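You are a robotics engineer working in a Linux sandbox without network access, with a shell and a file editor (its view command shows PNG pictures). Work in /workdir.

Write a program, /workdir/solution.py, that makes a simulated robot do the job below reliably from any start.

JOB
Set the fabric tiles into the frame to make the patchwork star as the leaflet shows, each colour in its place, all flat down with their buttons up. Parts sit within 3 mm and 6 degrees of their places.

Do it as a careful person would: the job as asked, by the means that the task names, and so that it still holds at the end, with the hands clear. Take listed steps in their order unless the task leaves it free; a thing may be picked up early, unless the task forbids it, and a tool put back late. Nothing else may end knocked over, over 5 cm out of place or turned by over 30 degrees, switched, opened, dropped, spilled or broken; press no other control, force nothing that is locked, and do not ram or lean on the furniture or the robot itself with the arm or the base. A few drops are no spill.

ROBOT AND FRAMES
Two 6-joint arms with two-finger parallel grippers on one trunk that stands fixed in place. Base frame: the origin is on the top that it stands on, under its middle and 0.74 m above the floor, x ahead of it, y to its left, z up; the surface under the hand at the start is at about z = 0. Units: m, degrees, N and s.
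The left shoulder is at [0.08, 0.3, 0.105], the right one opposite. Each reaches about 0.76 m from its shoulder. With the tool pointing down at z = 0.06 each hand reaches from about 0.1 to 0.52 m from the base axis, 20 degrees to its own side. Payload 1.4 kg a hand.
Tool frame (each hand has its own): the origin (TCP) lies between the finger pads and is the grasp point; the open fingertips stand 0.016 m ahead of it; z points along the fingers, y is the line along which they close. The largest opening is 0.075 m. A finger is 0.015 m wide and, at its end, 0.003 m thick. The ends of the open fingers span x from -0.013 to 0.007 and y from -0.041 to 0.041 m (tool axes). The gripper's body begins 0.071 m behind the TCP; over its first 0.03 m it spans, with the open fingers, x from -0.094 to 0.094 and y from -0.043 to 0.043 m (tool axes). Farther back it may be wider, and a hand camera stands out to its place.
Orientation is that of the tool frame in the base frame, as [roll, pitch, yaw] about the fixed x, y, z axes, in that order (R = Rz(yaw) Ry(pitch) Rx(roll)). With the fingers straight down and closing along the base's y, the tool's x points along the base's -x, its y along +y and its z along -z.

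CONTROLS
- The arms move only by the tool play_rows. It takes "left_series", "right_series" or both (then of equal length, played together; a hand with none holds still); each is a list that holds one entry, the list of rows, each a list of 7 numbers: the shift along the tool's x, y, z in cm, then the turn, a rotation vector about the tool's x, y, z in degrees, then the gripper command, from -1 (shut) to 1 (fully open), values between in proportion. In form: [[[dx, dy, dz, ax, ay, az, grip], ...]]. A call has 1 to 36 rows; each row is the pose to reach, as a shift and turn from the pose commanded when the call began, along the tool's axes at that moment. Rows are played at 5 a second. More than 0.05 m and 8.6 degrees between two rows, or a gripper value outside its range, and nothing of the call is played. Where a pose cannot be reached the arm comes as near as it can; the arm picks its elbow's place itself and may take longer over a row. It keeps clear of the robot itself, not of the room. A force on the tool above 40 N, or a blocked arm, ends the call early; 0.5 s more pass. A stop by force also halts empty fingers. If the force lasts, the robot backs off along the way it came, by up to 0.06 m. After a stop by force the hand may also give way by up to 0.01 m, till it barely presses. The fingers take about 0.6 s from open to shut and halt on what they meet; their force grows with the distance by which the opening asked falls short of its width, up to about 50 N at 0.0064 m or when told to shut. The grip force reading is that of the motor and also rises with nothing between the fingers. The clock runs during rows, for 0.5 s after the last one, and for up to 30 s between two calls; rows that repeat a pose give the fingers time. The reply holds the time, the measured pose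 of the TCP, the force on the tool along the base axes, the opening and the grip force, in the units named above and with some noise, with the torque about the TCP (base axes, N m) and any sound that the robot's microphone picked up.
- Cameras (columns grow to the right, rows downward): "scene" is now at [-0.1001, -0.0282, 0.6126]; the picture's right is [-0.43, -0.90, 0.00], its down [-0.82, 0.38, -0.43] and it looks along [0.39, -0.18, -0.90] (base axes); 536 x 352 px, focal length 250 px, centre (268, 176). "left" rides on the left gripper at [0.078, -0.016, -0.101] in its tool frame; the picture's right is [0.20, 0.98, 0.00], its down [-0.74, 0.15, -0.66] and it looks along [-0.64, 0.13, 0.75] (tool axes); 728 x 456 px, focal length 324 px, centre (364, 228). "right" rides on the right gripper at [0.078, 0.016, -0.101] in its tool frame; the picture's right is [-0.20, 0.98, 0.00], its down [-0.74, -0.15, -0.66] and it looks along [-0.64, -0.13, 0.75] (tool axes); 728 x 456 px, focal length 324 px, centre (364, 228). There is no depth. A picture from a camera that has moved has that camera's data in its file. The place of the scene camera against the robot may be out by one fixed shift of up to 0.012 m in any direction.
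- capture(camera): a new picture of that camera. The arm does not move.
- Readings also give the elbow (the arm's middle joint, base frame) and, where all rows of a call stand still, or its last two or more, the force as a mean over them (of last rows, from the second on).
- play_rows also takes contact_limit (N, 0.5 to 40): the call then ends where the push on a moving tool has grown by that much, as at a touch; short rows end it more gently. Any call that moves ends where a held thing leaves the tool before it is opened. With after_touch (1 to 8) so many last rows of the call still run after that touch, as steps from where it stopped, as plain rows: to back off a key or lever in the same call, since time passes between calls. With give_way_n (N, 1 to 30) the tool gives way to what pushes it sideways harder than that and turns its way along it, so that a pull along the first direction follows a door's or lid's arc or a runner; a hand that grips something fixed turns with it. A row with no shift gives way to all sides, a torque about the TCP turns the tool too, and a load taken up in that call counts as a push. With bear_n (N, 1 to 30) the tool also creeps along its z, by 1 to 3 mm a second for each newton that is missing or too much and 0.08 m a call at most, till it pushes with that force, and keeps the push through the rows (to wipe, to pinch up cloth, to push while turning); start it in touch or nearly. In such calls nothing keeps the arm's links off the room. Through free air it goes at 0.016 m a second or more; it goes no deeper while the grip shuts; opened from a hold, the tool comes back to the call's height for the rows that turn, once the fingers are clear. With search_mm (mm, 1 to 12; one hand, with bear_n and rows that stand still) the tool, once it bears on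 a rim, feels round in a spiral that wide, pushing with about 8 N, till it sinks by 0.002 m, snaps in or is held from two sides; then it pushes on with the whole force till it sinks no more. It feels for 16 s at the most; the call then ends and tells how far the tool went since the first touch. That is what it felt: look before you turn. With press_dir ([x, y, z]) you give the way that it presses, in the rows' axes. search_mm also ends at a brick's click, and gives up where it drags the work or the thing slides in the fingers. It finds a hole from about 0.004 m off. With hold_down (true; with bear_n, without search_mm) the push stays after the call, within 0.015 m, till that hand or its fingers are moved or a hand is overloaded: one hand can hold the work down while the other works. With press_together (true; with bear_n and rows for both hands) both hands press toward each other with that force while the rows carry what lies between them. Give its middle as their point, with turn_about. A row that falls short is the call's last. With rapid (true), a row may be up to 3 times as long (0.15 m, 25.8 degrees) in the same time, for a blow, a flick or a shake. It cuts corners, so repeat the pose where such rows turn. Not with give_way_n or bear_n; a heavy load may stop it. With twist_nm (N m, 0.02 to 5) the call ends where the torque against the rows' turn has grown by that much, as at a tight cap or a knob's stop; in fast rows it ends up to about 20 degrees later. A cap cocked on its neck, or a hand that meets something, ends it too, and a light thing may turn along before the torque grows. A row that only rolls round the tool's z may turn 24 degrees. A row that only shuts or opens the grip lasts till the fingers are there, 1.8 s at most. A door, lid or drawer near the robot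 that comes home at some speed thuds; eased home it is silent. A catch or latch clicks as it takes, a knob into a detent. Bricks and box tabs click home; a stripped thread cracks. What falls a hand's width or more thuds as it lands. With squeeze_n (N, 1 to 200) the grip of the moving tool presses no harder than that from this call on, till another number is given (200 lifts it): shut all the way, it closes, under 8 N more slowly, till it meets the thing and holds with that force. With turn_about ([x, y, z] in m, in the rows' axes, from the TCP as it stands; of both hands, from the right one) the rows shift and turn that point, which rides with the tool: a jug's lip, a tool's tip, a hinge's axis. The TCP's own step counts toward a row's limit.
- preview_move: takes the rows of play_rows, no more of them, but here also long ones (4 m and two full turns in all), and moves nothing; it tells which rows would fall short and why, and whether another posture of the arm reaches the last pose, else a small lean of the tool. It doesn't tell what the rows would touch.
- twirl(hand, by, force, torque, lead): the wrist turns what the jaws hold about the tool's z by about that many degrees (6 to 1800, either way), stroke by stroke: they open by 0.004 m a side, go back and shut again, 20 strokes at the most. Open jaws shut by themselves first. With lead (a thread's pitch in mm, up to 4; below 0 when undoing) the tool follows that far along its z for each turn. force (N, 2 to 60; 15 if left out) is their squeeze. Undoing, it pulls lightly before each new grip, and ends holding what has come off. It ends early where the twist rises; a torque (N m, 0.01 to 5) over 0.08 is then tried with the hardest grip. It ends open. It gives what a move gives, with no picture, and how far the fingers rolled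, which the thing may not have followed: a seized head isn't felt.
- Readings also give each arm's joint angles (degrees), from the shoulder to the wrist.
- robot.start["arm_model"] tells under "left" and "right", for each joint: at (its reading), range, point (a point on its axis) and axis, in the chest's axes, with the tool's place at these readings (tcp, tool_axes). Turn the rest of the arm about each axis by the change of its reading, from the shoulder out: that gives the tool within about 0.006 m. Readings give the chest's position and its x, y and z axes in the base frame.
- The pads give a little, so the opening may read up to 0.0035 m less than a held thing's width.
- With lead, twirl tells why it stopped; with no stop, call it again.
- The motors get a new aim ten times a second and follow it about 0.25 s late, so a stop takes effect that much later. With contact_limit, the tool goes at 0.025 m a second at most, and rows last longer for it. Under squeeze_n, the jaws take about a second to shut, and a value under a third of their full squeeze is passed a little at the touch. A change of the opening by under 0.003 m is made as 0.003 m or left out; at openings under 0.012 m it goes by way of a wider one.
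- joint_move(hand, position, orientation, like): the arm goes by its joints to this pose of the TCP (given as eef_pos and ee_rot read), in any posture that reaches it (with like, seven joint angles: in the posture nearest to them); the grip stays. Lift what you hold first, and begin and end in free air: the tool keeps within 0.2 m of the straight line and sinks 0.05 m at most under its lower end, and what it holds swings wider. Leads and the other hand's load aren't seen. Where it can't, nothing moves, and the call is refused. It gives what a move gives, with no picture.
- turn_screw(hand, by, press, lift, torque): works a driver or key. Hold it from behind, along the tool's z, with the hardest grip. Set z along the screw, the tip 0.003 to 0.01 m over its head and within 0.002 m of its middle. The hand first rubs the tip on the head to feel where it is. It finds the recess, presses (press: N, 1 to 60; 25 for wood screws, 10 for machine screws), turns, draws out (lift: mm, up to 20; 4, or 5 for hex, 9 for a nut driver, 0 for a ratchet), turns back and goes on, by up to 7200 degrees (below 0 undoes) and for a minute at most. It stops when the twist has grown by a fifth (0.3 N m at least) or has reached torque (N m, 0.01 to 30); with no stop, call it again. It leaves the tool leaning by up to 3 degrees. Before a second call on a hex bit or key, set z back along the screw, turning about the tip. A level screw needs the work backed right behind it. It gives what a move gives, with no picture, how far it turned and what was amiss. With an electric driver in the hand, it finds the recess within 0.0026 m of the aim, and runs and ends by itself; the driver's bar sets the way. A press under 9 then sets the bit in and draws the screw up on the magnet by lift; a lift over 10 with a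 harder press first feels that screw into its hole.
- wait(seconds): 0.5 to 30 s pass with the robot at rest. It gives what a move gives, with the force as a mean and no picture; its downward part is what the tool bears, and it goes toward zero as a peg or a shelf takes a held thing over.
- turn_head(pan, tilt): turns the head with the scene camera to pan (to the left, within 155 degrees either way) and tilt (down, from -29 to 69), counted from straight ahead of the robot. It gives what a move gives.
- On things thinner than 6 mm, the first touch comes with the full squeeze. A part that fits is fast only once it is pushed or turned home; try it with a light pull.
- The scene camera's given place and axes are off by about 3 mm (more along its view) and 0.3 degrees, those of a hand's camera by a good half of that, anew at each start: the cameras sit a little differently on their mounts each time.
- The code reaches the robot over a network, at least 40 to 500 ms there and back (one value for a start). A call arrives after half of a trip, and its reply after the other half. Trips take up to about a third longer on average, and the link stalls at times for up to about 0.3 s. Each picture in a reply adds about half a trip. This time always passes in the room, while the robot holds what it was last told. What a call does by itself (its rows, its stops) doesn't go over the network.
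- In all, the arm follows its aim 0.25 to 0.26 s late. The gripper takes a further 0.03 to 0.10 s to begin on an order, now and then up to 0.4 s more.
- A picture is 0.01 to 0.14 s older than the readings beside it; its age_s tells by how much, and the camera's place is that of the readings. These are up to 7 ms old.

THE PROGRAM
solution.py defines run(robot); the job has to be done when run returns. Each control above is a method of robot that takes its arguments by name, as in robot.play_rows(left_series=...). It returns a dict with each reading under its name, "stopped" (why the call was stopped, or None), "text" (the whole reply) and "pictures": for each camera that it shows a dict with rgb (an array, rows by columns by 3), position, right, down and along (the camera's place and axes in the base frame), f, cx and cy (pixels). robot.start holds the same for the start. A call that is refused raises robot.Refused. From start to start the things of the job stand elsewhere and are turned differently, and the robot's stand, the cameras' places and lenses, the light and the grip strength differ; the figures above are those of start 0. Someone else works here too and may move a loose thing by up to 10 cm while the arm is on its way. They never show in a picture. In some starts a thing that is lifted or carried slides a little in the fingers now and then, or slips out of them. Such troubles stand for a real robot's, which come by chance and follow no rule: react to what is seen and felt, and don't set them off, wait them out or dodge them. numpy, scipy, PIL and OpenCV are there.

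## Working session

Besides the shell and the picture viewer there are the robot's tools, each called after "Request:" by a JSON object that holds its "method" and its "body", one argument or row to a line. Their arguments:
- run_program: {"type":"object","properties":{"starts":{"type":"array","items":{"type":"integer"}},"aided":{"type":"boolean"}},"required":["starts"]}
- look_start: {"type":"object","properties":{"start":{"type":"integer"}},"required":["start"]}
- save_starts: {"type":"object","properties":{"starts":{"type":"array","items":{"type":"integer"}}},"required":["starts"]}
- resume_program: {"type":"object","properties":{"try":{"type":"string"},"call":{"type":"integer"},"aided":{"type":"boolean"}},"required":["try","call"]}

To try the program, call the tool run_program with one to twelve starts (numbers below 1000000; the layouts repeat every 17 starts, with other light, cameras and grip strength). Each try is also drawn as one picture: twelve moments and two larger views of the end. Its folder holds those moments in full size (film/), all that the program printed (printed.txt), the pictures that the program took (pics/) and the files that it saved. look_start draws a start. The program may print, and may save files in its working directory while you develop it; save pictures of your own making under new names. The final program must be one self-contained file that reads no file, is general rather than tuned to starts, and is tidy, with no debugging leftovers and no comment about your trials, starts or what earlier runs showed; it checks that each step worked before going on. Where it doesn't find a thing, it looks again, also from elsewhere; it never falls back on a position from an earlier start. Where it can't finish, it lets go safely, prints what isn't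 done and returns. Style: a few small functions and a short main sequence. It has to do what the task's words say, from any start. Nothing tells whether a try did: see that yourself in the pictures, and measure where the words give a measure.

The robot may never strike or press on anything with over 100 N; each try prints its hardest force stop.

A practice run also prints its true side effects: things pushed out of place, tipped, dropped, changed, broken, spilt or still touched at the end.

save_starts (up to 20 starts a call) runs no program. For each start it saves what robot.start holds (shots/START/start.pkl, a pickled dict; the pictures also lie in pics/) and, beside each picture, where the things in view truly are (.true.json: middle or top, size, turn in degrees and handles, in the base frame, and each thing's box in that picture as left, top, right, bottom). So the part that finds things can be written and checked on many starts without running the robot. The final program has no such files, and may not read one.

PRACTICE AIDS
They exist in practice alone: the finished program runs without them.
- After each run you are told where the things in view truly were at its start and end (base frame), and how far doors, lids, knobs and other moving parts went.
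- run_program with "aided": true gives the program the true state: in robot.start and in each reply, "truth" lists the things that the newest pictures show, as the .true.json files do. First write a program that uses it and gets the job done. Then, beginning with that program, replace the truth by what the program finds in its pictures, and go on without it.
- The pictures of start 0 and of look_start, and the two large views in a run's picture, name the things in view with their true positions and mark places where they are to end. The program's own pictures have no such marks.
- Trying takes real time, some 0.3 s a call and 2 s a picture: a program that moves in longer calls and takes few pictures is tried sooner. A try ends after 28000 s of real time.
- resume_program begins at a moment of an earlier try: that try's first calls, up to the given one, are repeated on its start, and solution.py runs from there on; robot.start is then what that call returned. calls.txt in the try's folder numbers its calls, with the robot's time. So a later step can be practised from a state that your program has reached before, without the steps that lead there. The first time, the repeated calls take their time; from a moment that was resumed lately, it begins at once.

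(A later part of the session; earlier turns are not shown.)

```bash
cd /workdir && cat src/e_job.py
```

```text
# ---------------------------------------------------------------- the workbench

class Bench:
    """The arms and what is known of the table: the frame, and which of its places are filled."""

    def __init__(self, robot):
        self.robot, self.calibration = robot, Calibration()
        self.arms = [Arm(robot, name, self.calibration) for name in ("left", "right")]
        self.filled, self.frame_known = set(), False

    def places(self, colour, filled=False):
        """The colour's open (or filled) places by their numbers, as poses of a tile."""
        return {k: self.calibration.frame() @ place for k, place in enumerate(PLACES[colour])
                if ((colour, k) in self.filled) == filled}

    def clear_for(self, arm=None):
        for other in self.arms:
            if other is not arm:
                other.park()

    def overview(self):
        self.clear_for(None)
        picture = self.robot.capture(camera="scene")["pictures"]["scene"]
        view = View(picture, camera_pose(picture), [solid for arm in self.arms for solid in arm.solids()], 1)
        keep("scene", view)
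        return view

    def see_frame(self, arm, view):
        """Learns from the frame in a hand's view, and gives its pose as it stands in that view."""
        for colour in PLACES:
            for place in self.places(colour, filled=True).values():
                view.hide(apply(place, SHAPES[colour].plateau), 0)
        seen = self.calibration.update(arm, view)
        if seen is None:
            keep("lost", view, F=self.calibration.frame())
            self.frame_known = False
            raise Trouble("the frame isn't where it was")
        return view.camera @ seen


def find_frame(bench):
    """Finds the frame from the head, then measures it, and both arms' errors, with the hands' cameras."""
    for pan in (0, -25, 25):
        bench.robot.turn_head(pan=pan, tilt=58)
        found = spot_frame(bench.overview())
        if found:
            break
    else:
        raise Trouble("the frame isn't in view")
    x, y, yaw = found
    bench.robot.turn_head(pan=float(np.arctan2(y, 0.4) / DEG), tilt=58)
    bench.calibration.guess_frame(x, y, yaw)
    for arm in sorted(bench.arms, key=lambda arm: -arm.side * y):
        arm.table_middle = y if arm.table_middle is None else arm.table_middle
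        bench.clear_for(arm)
        for turn, lean, back in ((0, 0, 0.1), (-80, 0, 0.1), (0, 20, 0.02), (80, 0, 0.1), (30, -15, 0.05)):
            bench.see_frame(arm, look_at(arm, bench.calibration.frame()[:3, 3], 0.1, back, turn * DEG, lean * DEG))
    bench.frame_known = True


# ---------------------------------------------------------------- planning

PINCH = np.array([-0.001, 0.0, 0.009])
HOVER = 0.017


def grasp(turn, lean):
    """The tool's pose, in a tile's axes, when it holds the button with its fingertips on the fabric."""
    R = rot("z", turn) @ rot("y", -lean) @ FINGERS_DOWN
    height = THICKNESS - (R[..., 2, :] @ (FINGER[:2] - PINCH).T).min(-1)
    return pose(R, height[..., None] * UP - R @ PINCH)


GRASPS = grasp(*np.mgrid[0:360:15, -30:81:5].reshape(2, -1) * DEG)


def viewpoint(arm, point, height, back, turn=0.0, lean=0.0):
    """The possible tool pose that comes nearest to having a point so far behind the fingers, in plain view."""
    way = point - arm_foot(arm.side)
    wish = grasp(np.arctan2(way[1], way[0]) + turn, lean)
    options = grasp(*np.mgrid[0:360:15, -20:21:10].reshape(2, -1) * DEG)[:, :3, :3]
    aside = np.mgrid[-0.04:0.21:0.04, -0.09:0.1:0.03, 0:1].reshape(3, -1).T
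    poses = pose(options, (point + (options @ (aside + [back, 0, 0]).T).transpose(2, 0, 1)) * [1, 1, 0] + height * UP)
    miss = norm(options - wish[:3, :3], axis=(1, 2)) ** 2 + norm(aside / [0.1, 0.04, 1], axis=1, keepdims=True) ** 2
    miss[~in_range(arm.joints_for(poses)) | (arm.room(poses) < 0.03)] = np.inf
    if np.isinf(miss.min()):
        raise Trouble("no hand can look there")
    return poses.reshape(-1, 4, 4)[miss.argmin()]


def look_at(arm, point, height=0.08, back=0.05, turn=0.0, lean=0.0):
    T = viewpoint(arm, point, height, back, turn, lean)
    arm.opening = FULL_OPENING
    arm.travel(T)
    return arm.look()


def seats(bench, colour):
    """Each open place of the colour in each turn that fits: the places' numbers, and the tile's poses in the frame."""
    options = [(k, PLACES[colour][k] @ turn) for k in bench.places(colour) for turn in SHAPES[colour].turns]
    return [k for k, _ in options], np.array([seat for _, seat in options])


def seating_efforts(bench, arm, colour, holds):
    """The effort of each seat with each way to hold the tile. A hand that leans much can't see the cell."""
    tools = bench.calibration.frame() @ seats(bench, colour)[1][:, None] @ holds
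    return np.where(tilt(tools) > 157 * DEG, arm.effort(tools), np.inf)


def grasp_efforts(bench, arm, colour, T):
    """For each grasp, the effort of picking a tile up and seating it, or of setting it down on the way."""
    seating = seating_efforts(bench, arm, colour, GRASPS).min(0)
    return arm.effort(T @ GRASPS) + np.minimum(seating, 6 + 10 * (np.pi - tilt(GRASPS)) ** 2)


def lying_flat(T):
    return pose(rot("z", np.arctan2(T[1, 0], T[0, 0])), T[:3, 3])


# ---------------------------------------------------------------- finding tiles

def loose_spots(bench, view, colour):
    """Where loose tiles of the colour seem to lie on the table, the likeliest first."""
    seated = [apply(place, SHAPES[colour].middle) for place in bench.places(colour, filled=True).values()]
    return [spot for _, spot in sorted(tile_spots(view, colour), key=lambda found: -found[0])
            if (aside := abs(spot[1] - bench.arms[0].table_middle)) < 0.58 and spot[0] < (0.57 if aside > 0.24 else 0.512)
            and all(norm((spot - middle)[:2]) > 0.025 for middle in seated)]


def sightings(bench, colour):
    """Yields places to look for a tile: first those that the head sees, then those that the hands see."""
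    yield from loose_spots(bench, bench.overview(), colour)
    for arm in bench.arms:
        for azimuth in (90, 45, 0, -45, -80):
            for reach in (0.22, 0.42):
                point = arm_foot(arm.side) + reach * rot("z", arm.side * azimuth * DEG)[:, 0]
                if abs(point[1] - arm.table_middle) < 0.58:
                    bench.clear_for(arm)
                    spots = loose_spots(bench, look_at(arm, point, 0.13), colour)
                    yield from (spot for spot in spots if norm(spot - point) < 0.22)


def examine(bench, arm, colour, spot):
    """The tile of the colour at or near a spot, as the arm's camera sees it; None if there is none."""
    for _ in range(2):
        views = [look_at(arm, spot)]
        nearest = min(loose_spots(bench, views[0], colour), key=lambda other: norm(other - spot), default=None)
        if nearest is None or norm(nearest - spot) > 0.15:
            keep("none", views[0], col=colour, T=pose(p=spot))
            return None
        spot, moved = nearest, norm(nearest - spot)
        if moved < 0.035:
            break
    in_frame = abs(apply(inv(bench.calibration.frame()), spot)[:2]).max() < FRAME_HALF
    ground = 0.013 if in_frame else 0.004
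    tiles = [find_tile(views, colour, spot, ground, FLAT)]
    if tiles[0].share < 0.75 or tilt(tiles[0].pose) > 5 * DEG:
        views += [look_at(arm, spot, turn=turn * DEG) for turn in (-60, 60)]
        tiles = [find_tile(views, colour, spot, ground, rests) for rests in (FLAT, SLOPING)]
        if max(tile.share for tile in tiles) < 0.7:
            tiles.append(find_tile(views, colour, spot, ground, SHAPES[colour].tipped))
    tile = tiles[np.argmax([tile.support * 0.9 ** k for k, tile in enumerate(tiles)])]
    debug("examine", ["%d %.2f %.2f %d" % (t.support, t.share, t.cover, tilt(t.pose) / DEG) for t in tiles], true_miss(tile.pose, colour))
    for view in views: keep("examine", view, col=colour, T=tile.pose)
    return tile if tile.share > 0.5 and tile.cover > 0.15 else None


# ---------------------------------------------------------------- handling tiles

def see_load(arm, view, lean=3):
    """The held tile as a view shows it."""
    colour, held = arm.load
    turned = np.kron(np.eye(2), held[:3, :3].T)
    turned[:3, 3:] = held[:3, :3].T @ np.cross(held[:3, 3] - PINCH, np.eye(3))
    tile = Tile(view, colour, arm.tool @ held, turned @ np.diag(lean) ** 2 @ turned.T)
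    debug("load %.2f %.2f" % (tile.share, tile.cover), mm(inv(arm.tool) @ tile.pose @ inv(held) @ pose(p=PINCH))[:3] - PINCH * 1000, mm(inv(arm.tool) @ tile.pose @ inv(held))[3:], arm.gap)
    return tile


FRESH_GRIP = np.r_[0.003, 0.0015, 0.0002, np.array([0.3, 0.4, 4]) * DEG]
CARRIED_GRIP = np.r_[0.0004, 0.0005, 0.001, np.array([0.3, 0.7, 3]) * DEG]


def pick_up(bench, arm, tile):
    """Takes a tile by its button, with the fingertips set down on its fabric."""
    level = tilt(tile.pose) < 5 * DEG
    efforts = grasp_efforts(bench, arm, tile.colour, lying_flat(tile.pose) if level else tile.pose)
    if np.isinf(efforts.min()):
        raise Trouble("the hand can't get at the tile")
    hold = GRASPS[efforts.argmin()]
    jaws = (tile.pose @ hold)[:3, 1]
    way = -UP if level else unit(jaws * jaws[2] - UP)
    debug("grasp", efforts.min(), 180 - tilt(hold) / DEG, arm.joints_for(tile.pose @ hold) / DEG)

    def wanted():
        nonlocal tile
        view = arm.look()
        tile = tile.refit(view)
        debug("refit %.2f %.2f" % (tile.share, tile.cover), true_miss(tile.pose, tile.colour))
        keep("refit", view, col=tile.colour, T=tile.pose)
        if tile.cover < 0.1:
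            raise Trouble("the tile isn't where it was")
        return shifted((lying_flat(tile.pose) if level else tile.pose) @ hold, -HOVER * way)

    arm.opening, above = 0.023, shifted(tile.pose @ hold, -(HOVER + 0.006) * way)
    arm.travel(shifted(above, -0.008 * way))
    arm.touch(arm.align(above, way, wanted, 0.002), way, HOVER)
    arm.grip(0, squeeze_n=20)
    if not 0.009 < arm.gap < 0.017:
        raise Trouble("the fingers missed the button")
    arm.load = tile.colour, inv(hold)
    view = arm.look()
    tile = see_load(arm, view, FRESH_GRIP * [1, 1, 1, 1, 1 if level else 4, 1])
    keep("shut", view, col=tile.colour, T=tile.pose, tool=arm.tool)
    arm.load = tile.colour, inv(arm.tool) @ tile.pose


def let_go(arm):
    arm.grip(0.027)
    arm.load = None
    arm.follow(straight(arm.tool, arm.tool @ pose(p=-0.02 * UP), 0.007))


def seat_tile(bench, arm, seat):
    """Lines the held tile up over its cell, lowers it in, and lets go."""
    colour, held = arm.load

    def wanted():
        nonlocal held
        view = arm.look()
        tile, tool = see_load(arm, view, CARRIED_GRIP), arm.tool
        keep("over", view, col=colour, T=tile.pose, tool=tool, F=bench.calibration.frame(), S=seat)
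        if tile.cover < 0.1:
            raise Trouble("the tile isn't in the hand as it was")
        held = inv(tool) @ tile.pose
        view.hide(apply(tile.pose, tile.shape.hull), 4)
        goal = shifted(bench.see_frame(arm, view) @ seat, HOVER * UP) @ inv(held)
        return arm.tool @ inv(tool) @ goal

    above = shifted(bench.calibration.frame() @ seat, (HOVER + 0.01) * UP) @ inv(held)
    arm.travel(shifted(above, 0.008 * UP))
    above = arm.align(above, -UP, wanted, 0.0012)
    sunk = arm.touch(above, -UP, HOVER)
    keep("in", arm.look(), col=colour, T=arm.tool @ held, tool=arm.tool, F=bench.calibration.frame(), S=seat)
    debug("sunk %.1f" % ((sunk - HOVER) * 1000), true_seat(bench.calibration.frame(), seat, colour))
    if sunk < HOVER - 0.002:
        arm.wiggle()
        arm.look()
        debug("wiggled %.1f" % (((above - arm.tool)[2, 3] - HOVER) * 1000), true_seat(bench.calibration.frame(), seat, colour))
    let_go(arm)


def is_seated(bench, arm, colour, k):
    """Looks whether a tile lies flat in its place."""
    view = look_at(arm, (bench.calibration.frame() @ PLACES[colour][k])[:3, 3], turn=arm.q[5])
    clear = view.clear.copy()
    place = bench.see_frame(arm, view) @ PLACES[colour][k]
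    view.clear = clear
    tile = Tile(view, colour, place, spread_of(0.003, 0.0003, 5, 5))
    debug("CHECK %.2f %.2f" % (tile.share, tile.cover), mm(inv(place) @ tile.pose), true_seat(bench.calibration.frame(), PLACES[colour][k], colour))
    keep("check", view, col=colour, T=tile.pose, F=bench.calibration.frame(), S=PLACES[colour][k], place=place)
    miss = apply(inv(place) @ tile.pose, tile.shape.hull) - tile.shape.hull
    return tile.share > 0.4 and norm(miss, axis=1).max() < 0.005


def set_down(bench, arm):
    """Lays the held tile on a free spot from where an arm can take it to its place. Gives that spot."""
    colour, held = arm.load
    shape, view = SHAPES[colour], bench.overview()
    rooms = [cv2.distanceTransform(np.uint8(cv2.medianBlur(from_above(view, name), 3) > 0.5), cv2.DIST_L2, 5)
             for name in ("wood", "board")]
    spots = (GRID * [1, 1, 0] + (rooms[1] > 0)[..., None] * 0.008 * UP)[::4, ::4].reshape(-1, 3)
    spare = np.maximum(*rooms)[::4, ::4].ravel() * GRID_STEP - shape.radius
    goals = np.array([place[:3, 3] for place in bench.places(colour).values()])
    taker = min((arm_foot(side) for side in (1, -1)), key=lambda foot: norm(goals - foot, axis=1).min())
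    costs = np.exp((0.025 - spare) / 0.008) + sum(((norm(spots - foot, axis=1) - 0.32) / 0.12) ** 4
                                                  for foot in (taker, arm_foot(arm.side)))
    best = np.argsort(costs)[:60]
    tools = pose(GRASPS[tilt(GRASPS) > 130 * DEG][:, :3, :3])
    tools = tools[tilt(tools @ held) < 46 * DEG]
    tools = shifted(tools, -(tools @ held)[:, :3, 3] * [1, 1, 0] - apply(tools @ held, shape.hull)[..., 2:].min(1) * UP)
    options = shifted(tools, spots[best, None])
    costs = costs[best, None] + arm.effort(options) + 30 * tilt(tools @ held) ** 2
    if np.isinf(costs.min()):
        raise Trouble("there is no room to set the tile down")
    goal = options.reshape(-1, 4, 4)[costs.argmin()]
    debug("set down", costs.min(), goal[:3, 3], tilt(goal @ held) / DEG, spare[best[costs.min(1).argmin()]])
    arm.travel(shifted(goal, 0.02 * UP))
    arm.touch(arm.align(lambda: shifted(goal, 0.014 * UP), 0.01), -UP, np.arange(0.014, 0.03, 0.003))
    spot = apply(arm.tool @ held, shape.middle)
    let_go(arm)
    return spot


def bring_home(bench, colour, spot):
    """Moves the tile at a spot one stage toward its place. Gives where it lies now, or None when that is all."""
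    lying = pose(p=spot * [1, 1, 0.3])
    arm = min(bench.arms, key=lambda arm: min(grasp_efforts(bench, arm, colour, lying).min(), 99)
              + norm(spot - arm_foot(arm.side)))
    debug("=====", colour, arm.name, spot)
    bench.clear_for(arm)
    tile = examine(bench, arm, colour, spot)
    if tile is None:
        return None
    pick_up(bench, arm, tile)
    numbers, poses = seats(bench, colour)
    efforts = seating_efforts(bench, arm, colour, inv(arm.load[1]))
    if np.isinf(efforts.min()):
        return set_down(bench, arm)
    k = numbers[efforts.argmin()]
    debug("seat", k, efforts.min(), arm.joints_for(bench.calibration.frame() @ poses[efforts.argmin()] @ inv(arm.load[1])) / DEG)
    seat_tile(bench, arm, poses[efforts.argmin()])
    bench.filled.add((colour, k))
    if is_seated(bench, arm, colour, k):
        return None
    bench.filled.remove((colour, k))
    return bench.places(colour)[k][:3, 3]


def recover(bench):
    for arm in bench.arms:
        if arm.load and arm.gap > 0.009:
            return set_down(bench, arm)
        if arm.opening < FULL_OPENING and not arm.parked:
            with suppress(Trouble):
                let_go(arm)
        arm.park()


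def set_colour(bench, colour):
    for spot in sightings(bench, colour):
        for _ in range(5):
            try:
                spot = bring_home(bench, colour, spot)
            except Trouble as trouble:
                debug("TROUBLE", trouble)
                moved = recover(bench)
                spot = spot if moved is None else moved
            if spot is None:
                break
        if not bench.places(colour):
            return


def run(robot):
    bench = Bench(robot)
    find_frame(bench)
    for colour in PLACES:
        set_colour(bench, colour)
    bench.clear_for(None)
```

```bash
cd /workdir && cat dev/spy.py dev/base.py dev/show.py; ls runs; ls runs/015_start4 | head; ls /tmp/*.py
```

```text
import pickle as _pickle
np.set_printoptions(precision=2,suppress=True,linewidth=200)
_LOG=open('debug.txt','w');_KEEP=[];_ST=dict(n=0,clock=0,truth=None,ids={},shots=0)
_REC=[]
def debug(*a): print('[%d %.0f]'%(_ST['n'],_ST['clock']),*a,file=_LOG,flush=True)
def mm(T): v=twist(T);return np.r_[v[:3]*1000,v[3:]/DEG]
def keep(tag,view,**kw):
    _KEEP.append(dict(tag=tag,n=_ST['n'],shot=_ST['ids'][view.rgb[::40,::40].astype(np.uint8).tobytes()],pic=dict(f=view.focal,cx=view.centre[0]+.5,cy=view.centre[1]+.5),cam=view.camera.copy(),clear=np.packbits(view.clear>0),truth=_ST['truth'],**kw))
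def truepose(t):
    h=t['size'][0]/2;n=t['name'];off=0
    if 'triangle' in n: off=-h+((.046 if 'small' in n else .06505)*INRADIUS-.002)
    return pose(rot('z',t['yaw']*DEG),t['centre'])@pose(p=(off,off,-.012))
_NAMES=dict(red='large square',blue='small square',cream='large tri',teal='small tri',yellow='small tri')
def true_miss(T,col):
    ts=[t for t in _ST['truth'] or [] if t['name'].startswith(_NAMES[col])]
    if not ts: return ''
    t=min(ts,key=lambda t:norm(t['centre']-T[:3,3]));X=truepose(t);sym=360/len(SHAPES[col].turns)
    return 'vs true %s yaw %.0f tilt %.0f/%d'%((T-X)[:3,3].round(4)*1000,(np.arctan2(T[1,0],T[0,0])/DEG-t['yaw']+sym/2)%sym-sym/2,tilt(T)/DEG,t['tilt'])
def true_seat(F,S,col):
    fs=[t for t in _ST['truth'] or [] if 'frame' in t['name']]
    if not fs: return ''
    y=fs[0]['yaw']*DEG;y+=np.pi/2*round((np.arctan2(F[1,0],F[0,0])-y)/(np.pi/2))
    return true_miss(pose(rot('z',y),[*fs[0]['centre'][:2],0])@S,col)+' F%s %s'%(fs[0]['centre'][:2],fs[0]['yaw'])
class Spy:
    def __init__(s,r): s.r=r;s.start=r.start;s.Refused=r.Refused;_ST['truth']=r.start.get('truth')
    def __getattr__(s,k):
        def f(**kw):
            try: o=getattr(s.r,k)(**kw)
            except s.Refused as e: debug('REFUSED',k,e);raise
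            _ST['n']+=1;_ST['clock']=o.get('clock',_ST['clock']);_ST['last']=o
            if k=='capture': _ST['ids'][o['pictures'][kw['camera']]['rgb'][::40,::40].tobytes()]=_ST['shots'];_ST['shots']+=1
            if 'truth' in o: _ST['truth']=o['truth']
            x=[l for l in o['text'].split('\n') if not l.startswith(('clock','left_','right_','chest','head pan','taken')) and 'joints allow' not in l]
            if x or o.get('stopped'): debug('TEXT',k,x)
            return o
        return f
_run=run
def run(robot):
    try: _run(Spy(robot))
    finally: _pickle.dump(_KEEP,open('keep.pkl','wb'));_pickle.dump(_REC,open('rec.pkl','wb'))
_play=Arm.play
def _logged(self,aims,**o):
    before=(self.aim,self.q)
    try: _play(self,aims,**o)
    finally: _REC.append((_ST['n'],self.side,before,np.array(aims),self.q))
Arm.play=_logged
import glob,pickle,time,sys
for _f in sorted(glob.glob('/workdir/src/*.py')): exec(compile(open(_f).read(),_f,'exec'))
np.set_printoptions(precision=2,suppress=True,linewidth=170)
class A0: pass
def debug(*a): pass
def keep(*a,**k): pass
def fake(l,mount=None):
    a=A0();a.name=l['arm'];a.side=1 if a.name=='left' else -1
    r=l['r'] if 'r' in l else l['rs'][2]
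    a.q=read_joints(a.name,a.side,r);a.aim=inverse(a.side,l['cmd']);a.gap=r[a.name+'_finger_gap']
    a.mount=mount if mount is not None else inv(forward(a.side,a.q))@camera_pose(l['pic'])
    return a
def mm(T): v=twist(T);return np.r_[v[:3]*1000,v[3:]/DEG]
def dots(im,uv,col,k=1,r=1):
    for u in np.reshape(uv,(-1,2)):
        if abs(u).max()<3000: cv2.circle(im,tuple(np.int32(((u+.5)*k-.5)*16)),int(16*r),col,-1,cv2.LINE_AA,4)
def sheet(ims,n,fn='v/a.png'):
    ims=list(ims)
    while len(ims)%n: ims.append(np.zeros_like(ims[0]))
    cv2.imwrite(fn,np.vstack([np.hstack(ims[i:i+n]) for i in range(0,len(ims),n)]))
def truepose(t):
    h=t['size'][0]/2;n=t['name'];off=0
    if 'triangle' in n: off=-h+((.046 if 'small' in n else .06505)*INRADIUS-.002)
    return pose(rot('z',t['yaw']*DEG),t['centre'])@pose(p=(off,off,-.012))
def kview(k):
    if 'clear' not in k: return View(k['pic'],k['cam'],gripper_solids(k['tool'],k['gap']) if k['arm'] else ())
    v=View(k['pic'],k['cam']);v.clear=np.unpackbits(k['clear']).reshape(v.clear.shape).astype(np.float32);return v
def overlay(v,col,T,half=70,size=390,F=None,txt='',gamma=.75):
    c=v.project(apply(T,SHAPES[col].middle));z=size/(2*half)
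    M=np.array([[z,0,(half-c[0])*z],[0,z,(half-c[1])*z]])
    im=cv2.warpAffine((255*(v.rgb[...,::-1]/255)**gamma).astype(np.uint8),M,(size,size),flags=cv2.INTER_CUBIC)
    d=lambda P,col:dots(im,v.project(P)*z+M[:,2],col,1,.9)
    for a,b in ((SHAPES[col],BUTTON),(BUTTON,SHAPES[col])):
        P,n,cr,up=visible_edges(v,T,a,b);d(apply(T,P[~cr]),(255,255,255));d(apply(T,P[cr]),(255,0,255))
    if F is not None: d(apply(F,FRAME_POINTS),(0,255,0))
    cv2.putText(im,txt,(3,14),0,.45,(0,255,255),1);return im
import os
if os.path.exists('/workdir/v/a.png'): os.remove('/workdir/v/a.png')
def loadkeep(run):
    d=glob.glob('/workdir/runs/%s*'%run);d=[x for x in d if x.endswith(run)] or d;K=pickle.load(open(d[0]+'/keep.pkl','rb'))
    fs=sorted([f for f in os.listdir(d[0]+'/pics') if f.endswith('png') and not f.startswith('000')],key=lambda f:int(f.split('_')[0]))
    for k in K:
        k['dir']=d[0]
        if 'shot' in k: k['file']=fs[k['shot']]
    return K
_kview=kview
def kview(k):
    if 'file' in k: k=dict(k,pic=dict(k['pic'],rgb=cv2.imread(k['dir']+'/pics/'+k['file'])[...,::-1]))
    return _kview(k)
exec(open('/workdir/dev/base.py').read())
# show.py run tags|n,n,n [half] [size] [cols]
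K=loadkeep(sys.argv[1]);sel=sys.argv[2].split(',');half=int(sys.argv[3]) if len(sys.argv)>3 else 75;size=int(sys.argv[4]) if len(sys.argv)>4 else 310
ims=[]
for k in K:
    if k['tag'] in sel or str(k['n']) in sel:
        v=kview(k);txt='%s %d %s'%(k['tag'],k['n'],k.get('col',''))
        if half and 'T' in k: ims.append(overlay(v,k['col'],k['T'],half*(2 if k['col']=='red' else 1),size,k.get('F'),txt))
        elif not half:
            im=np.ascontiguousarray((v.rgb[...,::-1]*(.6+.4*v.clear[...,None])).astype(np.uint8))
            if 'T' in k: dots(im,v.project(apply(k['T'],SHAPES[k['col']].hull)),(255,0,255),1,1.5)
            if 'F' in k: dots(im,v.project(apply(k['F'],FRAME_POINTS)),(0,255,0))
            im=cv2.resize(im,(size,size*456//728),interpolation=cv2.INTER_AREA);cv2.putText(im,txt,(3,14),0,.45,(0,255,255),1);ims.append(im)
n=min(len(ims),1560//size);sheet(ims[:n*(3 if half else 4)],n)
002_start1
003_start4
004_start10
004_start22
004_start4
004_start9
005_start4
006_start4
007_start4
008_start14
008_start21
008_start29
008_start3
008_start7
008_start8
009_start4
010_start4
011_start38
011_start4
012_start4
013_start4
014_start4
015_start4
015_start8
calls.txt
debug.txt
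film
film.png
keep.pkl
pics
printed.txt
rec.pkl
solution.py
/tmp/a.py
/tmp/b.py
/tmp/c.py
/tmp/d.py
/tmp/e.py
/tmp/f.py
/tmp/f2.py
/tmp/g.py
/tmp/h.py
/tmp/i.py
/tmp/j.py
/tmp/k.py
```

```bash
cd /workdir && wc runs/015_start4/debug.txt && cut -c1-170 runs/015_start4/debug.txt | sed -n 1,130p
```

```text
  333  5015 26651 runs/015_start4/debug.txt
[9 16] frame 0.93 of 290 [ 5.13  4.18 -1.14 -0.03  0.09 -3.88]
[11 21] frame 0.98 of 291 [ 0.61 -1.85  1.52 -0.17 -0.06 -0.05]
[13 25] frame 0.94 of 350 [-1.27 -1.25 -0.33 -0.05  0.13 -0.37]
[15 30] frame 0.92 of 320 [-0.16  0.5  -0.88 -0.15  0.12  0.09]
[17 34] frame 0.93 of 356 [ 0.29 -0.07  0.23  0.1  -0.08  0.19]
[21 43] frame 0.96 of 302 [-8.28 -5.99 -4.44 -1.63  2.58 -1.27]
[23 48] frame 0.98 of 298 [-1.29  1.9  -0.9   0.2   0.09  0.21]
[25 52] frame 0.97 of 357 [-1.49  0.03  0.26 -0.07  0.32  0.01]
[27 56] frame 0.93 of 317 [ 1.24  0.18  0.67 -0.09  0.01 -0.13]
[29 60] frame 0.98 of 348 [ 0.06  0.23 -0.2   0.   -0.08  0.06]
[32 65] ===== red left [0.41 0.19 0.02]
[34 68] examine ['82 0.93 0.78 0'] vs true [ 0.9  1.7 -0.6] yaw -0 tilt 1/0
[34 68] grasp 0.1204970703652126 0.0 [-14.01  32.75  -6.96 -26.45  -2.24   9.97]
[37 73] refit 0.92 0.83 vs true [ 0.3  3.2 -0.9] yaw -0 tilt 1/0
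[37 73] align [-0.04  2.25  7.27  0.8   0.08 -0.42] [ 0.37  0.82  1.29 -1.13 -0.55  0.47]
[39 76] refit 0.93 0.78 vs true [ 0.4  3.1 -0.7] yaw 0 tilt 1/0
[39 76] align [-1.4  -0.86 -0.92 -0.05  0.12  0.  ] [ 0.27  1.3   0.36 -0.51 -0.51  0.47]
[40 80] touch 24.6 got 14.1 [ -1.11  -0.12 -10.42   0.08  -0.48  -0.23] [6.4, -2.0, 11.6]
[42 84] load 0.56 0.73 [1.91 0.54 0.41] [0.28 0.11 0.17] 0.0133
[42 84] seat 0 0.08452725712069525 [-50.14  37.9  -15.96 -22.52  -2.69 -20.73]
[45 93] load 0.89 0.77 [-0.19 -0.02  1.93] [-0.16  0.4   0.11] 0.0131
[45 93] frame 0.98 of 236 [-0.48  0.13 -0.18 -0.2  -0.07 -0.2 ]
[45 93] align [-0.94  1.7   4.37 -0.01 -1.27 -0.14] [ 0.44  0.98  0.04 -0.24 -0.47  0.44]
[47 96] load 0.94 0.75 [ 0.14 -0.58  1.05] [-0.27  0.85 -0.19] 0.0131
[47 96] frame 0.98 of 231 [-0.46  0.03 -0.24 -0.14  0.   -0.01]
[47 96] align [-0.48 -0.44  3.5   0.19 -0.18  0.23] [ 0.27  1.3   0.21 -0.42 -0.39  0.56]
[48 100] touch 24.9 got 15.0 [-0.93  0.06 -9.9  -0.15 -0.3  -0.32] [-0.4, -0.3, 6.1]
[49 100] sunk -2.0 vs true [0. 1. 0.] yaw 0 tilt 0/0 F[0.319, 0.005] -85.0
[51 104] wiggled -2.0 vs true [0. 0. 0.] yaw 0 tilt 0/0 F[0.319, 0.005] -85.0
[55 109] frame 0.95 of 283 [ 0.3   0.17 -0.11  0.07  0.01  0.1 ]
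[55 109] CHECK 0.91 0.80 [ 0.07 -1.59  0.1  -0.74 -1.26  0.79] vs true [1. 1. 0.] yaw 0 tilt 0/0 F[0.319, 0.005] -85.0
[58 115] ===== teal right [ 0.29 -0.32  0.02]
[64 126] examine ['19 0.71 0.62 1', '19 0.72 0.62 3'] vs true [ 2.9 -1.2 -0.5] yaw -0 tilt 2/0
[64 126] grasp 0.1863602685300106 0.0 [  0.45   5.88  29.36 -35.5   -1.9   13.63]
[67 134] refit 0.91 0.54 vs true [ 3.7 -0.9 -1.3] yaw 0 tilt 2/0
[67 134] align [-0.97  0.27  8.37 -1.44 -0.37 -0.6 ] [ 0.61  0.72  0.99 -0.81 -0.72  0.44]
[68 138] touch 22.9 got 15.4 [ 0.32 -0.39 -7.48  1.48  0.45 -0.61] [2.0, 1.3, 8.8]
[70 140] load 0.71 0.27 [ 0.57 -0.22  0.02] [ 0.01 -0.02 -2.2 ] 0.013
[70 140] seat 3 0.09295542997133359 [ 36.38  35.21 -12.2  -23.36  -0.06 -35.63]
[73 147] load 0.96 0.26 [-0.18  0.21 -0.03] [-0.02 -0.21  1.76] 0.013
[73 147] frame 0.87 of 188 [-0.37 -0.6  -1.31 -0.16 -0.07 -0.06]
[73 147] align [-0.12  0.5  10.3   0.12 -0.19 -1.88] [ 0.36  1.14  0.44 -0.47 -0.54  0.47]
[75 150] load 0.84 0.26 [-0.17  0.21 -0.08] [-0.02 -0.18  1.22] 0.013
[75 150] frame 0.94 of 173 [-0.22 -0.14 -0.2  -0.05 -0.14  0.06]
[75 150] align [ 1.07  0.06  0.47 -0.01  0.35  0.4 ] [ 0.33  1.27  0.44 -0.27 -0.28  0.56]
[76 154] touch 24.8 got 15.5 [-0.39 -0.03 -9.27  0.08 -0.11 -0.42] [4.2, 3.8, 9.6]
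[77 154] sunk -1.5 vs true [0.5 1.6 0. ] yaw 1 tilt 0/0 F[0.319, 0.005] -85.0
[81 159] frame 0.88 of 293 [ 0.53 -0.2   0.65  0.   -0.07  0.06]
[81 159] CHECK 0.83 0.40 [-1.91  1.28 -0.02  0.94  1.69 -1.5 ] vs true [0.5 1.6 0. ] yaw 1 tilt 0/0 F[0.319, 0.005] -85.0
[81 159] ===== teal left [0.21 0.16 0.02]
[85 168] examine ['21 0.79 0.52 2'] vs true [ 0.   2.2 -2. ] yaw -1 tilt 3/0
[85 168] grasp 0.33692911186460417 0.0 [-33.94  -0.3   37.07 -35.29  -5.21   0.68]
[88 176] refit 0.85 0.52 vs true [ 0.5  1.2 -2.5] yaw -2 tilt 3/0
[88 176] align [-0.62 -1.28  7.41 -2.04 -1.84 -0.12] [ 0.33  0.56  0.83 -0.69 -0.51  0.59]
[89 180] touch 22.3 got 11.6 [  0.63   0.14 -10.65   1.09   0.41  -1.31] [3.6, -0.2, 14.7]
[91 182] load 0.58 0.26 [ 2.2  -1.33  0.03] [-0.01  0.01  3.78] 0.0131
[91 182] seat 0 0.12626999214039783 [-35.    40.9  -20.82 -20.52  -2.97  27.7 ]
[94 190] load 0.53 0.22 [-0.24  0.27 -0.43] [-0.01 -0.3  -0.86] 0.0131
[94 190] frame 0.96 of 156 [-0.27  0.67 -0.59  0.17 -0.01  0.01]
[94 190] align [-0.8   1.12  7.63  0.17 -0.15  0.78] [ 0.41  0.72  0.71 -0.51 -0.47  0.31]
[96 194] load 0.50 0.23 [-0.25  0.29 -0.5 ] [-0.01 -0.33 -0.77] 0.013
[96 194] frame 0.96 of 164 [-0.48  0.07 -0.29  0.09 -0.02 -0.12]
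[96 194] align [ 0.63 -1.    1.   -0.07  0.09 -0.03] [ 0.28  0.83  0.76 -0.59 -0.42  0.49]
[97 197] touch 25.1 got 7.3 [  0.73   1.28 -17.77   0.43  -0.58  -0.15] [5.2, -3.9, 13.2]
[98 197] sunk -9.7 vs true [-1.3 -2.1 -6. ] yaw -2 tilt 0/1 F[0.319, 0.005] -85.0
[100 201] wiggled -9.7 vs true [-2.2 -2.  -6. ] yaw -3 tilt 0/1 F[0.319, 0.005] -85.0
[104 206] frame 0.94 of 241 [ 0.32 -0.39  0.29 -0.   -0.12  0.12]
[104 206] CHECK 0.70 0.53 [ 0.08  5.24  0.13  0.68  5.   -0.82] vs true [-1.4  0.8 -3. ] yaw -1 tilt 0/9 F[0.319, 0.005] -85.0
[104 206] ===== teal left [0.37 0.04 0.01]
[110 219] examine ['20 0.79 0.39 7', '21 0.80 0.39 7'] vs true [-0.4  4.1  1.9] yaw 0 tilt 7/9
[110 219] grasp 0.30047537710807787 5.0 [-41.74  41.04 -21.93 -20.4    2.38 -13.11]
[113 230] refit 0.78 0.42 vs true [-0.   4.1  1.8] yaw 0 tilt 7/9
[113 230] align [-1.74  2.05  5.41 -0.54 -0.86 -0.19] [ 0.45  1.05  0.71 -0.89 -0.43  0.57]
[115 233] refit 0.73 0.45 vs true [0.1 4.3 1.9] yaw 1 tilt 8/9
[115 233] align [ 0.74 -1.15  1.04 -0.53  0.14 -0.51] [ 0.32  1.27  0.68 -0.67 -0.42  0.78]
[116 237] touch 25.1 got 17.7 [-0.73 -1.46 -7.44  0.58 -0.23 -0.35] [4.1, -6.2, 9.9]
[118 239] load 0.32 0.19 [-0.58  0.21 -0.02] [ 0.    0.67 -1.5 ] 0.0133
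[118 239] seat 0 0.137622825347722 [-39.42  35.42 -12.41 -28.88  -4.38 -18.09]
[121 245] load 0.21 0.17 [-0.23  0.44 -0.97] [-0.03 -0.12 -2.28] 0.0133
[121 245] frame 0.92 of 185 [ 0.02 -0.22 -0.08  0.03 -0.07 -0.02]
[121 245] align [-1.22  0.88  9.59 -0.17 -0.29  2.05] [ 0.33  1.25  0.13 -0.4  -0.41  0.6 ]
[123 248] load 0.14 0.17 [ 0.27 -0.01  1.08] [ 0.02  0.   -3.27] 0.0133
[123 248] frame 0.84 of 185 [-0.42 -0.24  0.34  0.17 -0.05 -0.05]
[123 248] align [ 0.07  0.63 -2.83 -0.05  0.07  1.03] [ 0.45  1.23  0.15 -0.26 -0.47  0.45]
[124 252] touch 25.0 got 11.2 [ -1.28   0.01 -13.82   0.08  -0.45  -1.05] [-0.5, -1.1, 8.8]
[125 252] sunk -5.8 vs true [ 0.9  0.1 -5. ] yaw 5 tilt 0/7 F[0.319, 0.005] -85.0
[127 255] wiggled -3.2 vs true [ 0.4 -0.5 -3. ] yaw 1 tilt 0/7 F[0.319, 0.005] -85.0
[131 261] frame 0.92 of 324 [ 0.95 -0.31 -0.27 -0.14  0.02  0.04]
[131 261] CHECK 0.71 0.46 [ 1.38  0.44  0.01 -0.34 -3.2  -4.24] vs true [-0.7  0.4  0. ] yaw 2 tilt 0/0 F[0.319, 0.005] -85.0
[131 261] ===== teal right [ 0.15 -0.3   0.02]
[134 268] TEXT play_rows ["right hand out of reach, approached as far as the arm can: row 7 (row 7: the arm would meet the robot's body; short by 0.005 m and 1.0 degrees)
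[134 268] TROUBLE a pose was out of reach
[136 271] ===== teal right [ 0.15 -0.3   0.02]
[137 274] TEXT play_rows ["right hand out of reach, approached as far as the arm can: row 8 (row 8: the arm would meet the robot's body; short by 0.004 m and 0.0 degrees)
[137 274] TROUBLE a pose was out of reach
[139 277] ===== teal right [ 0.15 -0.3   0.02]
[140 279] TEXT play_rows ["right hand out of reach, approached as far as the arm can: row 7 (row 7: the arm would meet the robot's body; short by 0.003 m and 0.0 degrees)
[140 279] TROUBLE a pose was out of reach
[142 283] ===== teal right [ 0.15 -0.3   0.02]
[143 285] TEXT play_rows ["right hand out of reach, approached as far as the arm can: row 6 (row 6: the arm would meet the robot's body; short by 0.004 m and 1.0 degrees)
[143 285] TROUBLE a pose was out of reach
[145 288] ===== teal right [ 0.15 -0.3   0.02]
[146 290] TEXT play_rows ["right hand out of reach, approached as far as the arm can: row 6 (row 6: the arm would meet the robot's body; short by 0.004 m and 1.0 degrees)
[146 290] TROUBLE a pose was out of reach
[152 302] ===== teal left [0.3  0.39 0.02]
[154 304] examine ['29 0.92 0.53 0'] vs true [ 1.5  5.1 -3.6] yaw 0 tilt 1/0
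[154 304] grasp 0.24834556155943255 0.0 [ 29.32  10.44  25.24 -36.46  -3.26  37.13]
[157 313] refit 0.83 0.56 vs true [-1.   4.9 -1.6] yaw -0 tilt 1/0
[157 313] align [ 0.44  2.65  4.79 -0.44  0.46  0.04] [ 0.62  0.84  0.79 -0.55 -0.77  0.44]
[159 316] refit 0.84 0.50 vs true [-0.8  5.6 -1.9] yaw -1 tilt 3/0
[159 316] align [-1.46 -0.77  0.23 -0.11 -0.3   0.6 ] [ 0.37  0.9   0.6  -0.61 -0.46  0.46]
[160 320] touch 23.2 got 12.7 [ -0.49  -0.72 -10.5    0.33   0.17  -0.69] [3.5, 1.8, 12.0]
[162 322] load 0.48 0.35 [ 4.03 -0.05  0.03] [-0.01 -0.06  0.37] 0.0134
[162 322] seat 2 0.15120989333947926 [-63.31  33.96  -9.27 -25.    -2.81 -52.43]
[166 336] load 0.80 0.31 [-0.06 -0.02  0.58] [-0.   -0.31 -0.04] 0.013
[166 336] frame 0.88 of 176 [-0.41 -0.07  0.65 -0.22  0.03 -0.02]
[166 336] align [ 1.27  2.02  8.6  -0.14 -0.19 -0.35] [ 0.67  1.15  0.59 -0.59 -0.61  0.38]
[168 338] load 0.76 0.30 [0.11 0.12 0.67] [-0.02 -0.1   0.6 ] 0.013
[168 338] frame 0.84 of 152 [-0.08  0.45  0.72 -0.14  0.18 -0.07]
[168 338] align [-1.28 -0.8  -0.7   0.21 -0.26 -0.42] [ 0.4   1.35  0.27 -0.37 -0.63  0.45]
[170 341] load 0.63 0.30 [0.03 0.06 0.62] [-0.01 -0.22  0.67] 0.013
[170 341] frame 0.88 of 154 [-0.24  0.42  0.47 -0.03  0.18  0.04]
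[170 341] align [ 0.9  -1.13  0.3  -0.22  0.4  -0.09] [ 0.33  0.9   1.08 -0.81 -0.27  0.51]
[172 344] load 0.69 0.31 [0.01 0.01 0.63] [-0.01 -0.23  0.2 ] 0.013
[172 344] frame 0.84 of 160 [ 0.15  0.27  0.25 -0.07  0.14 -0.06]
[172 344] align [-0.82  0.22 -1.99 -0.4   0.01  0.71] [ 0.19  0.93  0.51 -0.51 -0.19  0.52]
[173 348] touch 24.8 got 14.5 [ -0.01  -0.06 -10.31   0.1   -0.37  -0.74] [3.1, -5.5, 9.7]
[174 348] sunk -2.5 vs true [0.5 0.3 0. ] yaw 0 tilt 0/0 F[0.319, 0.005] -85.0
[176 351] wiggled -2.7 vs true [0.4 0.2 0. ] yaw -1 tilt 0/0 F[0.319, 0.005] -85.0
[180 356] frame 0.90 of 283 [ 0.09  0.21 -0.31 -0.01  0.06  0.08]
```

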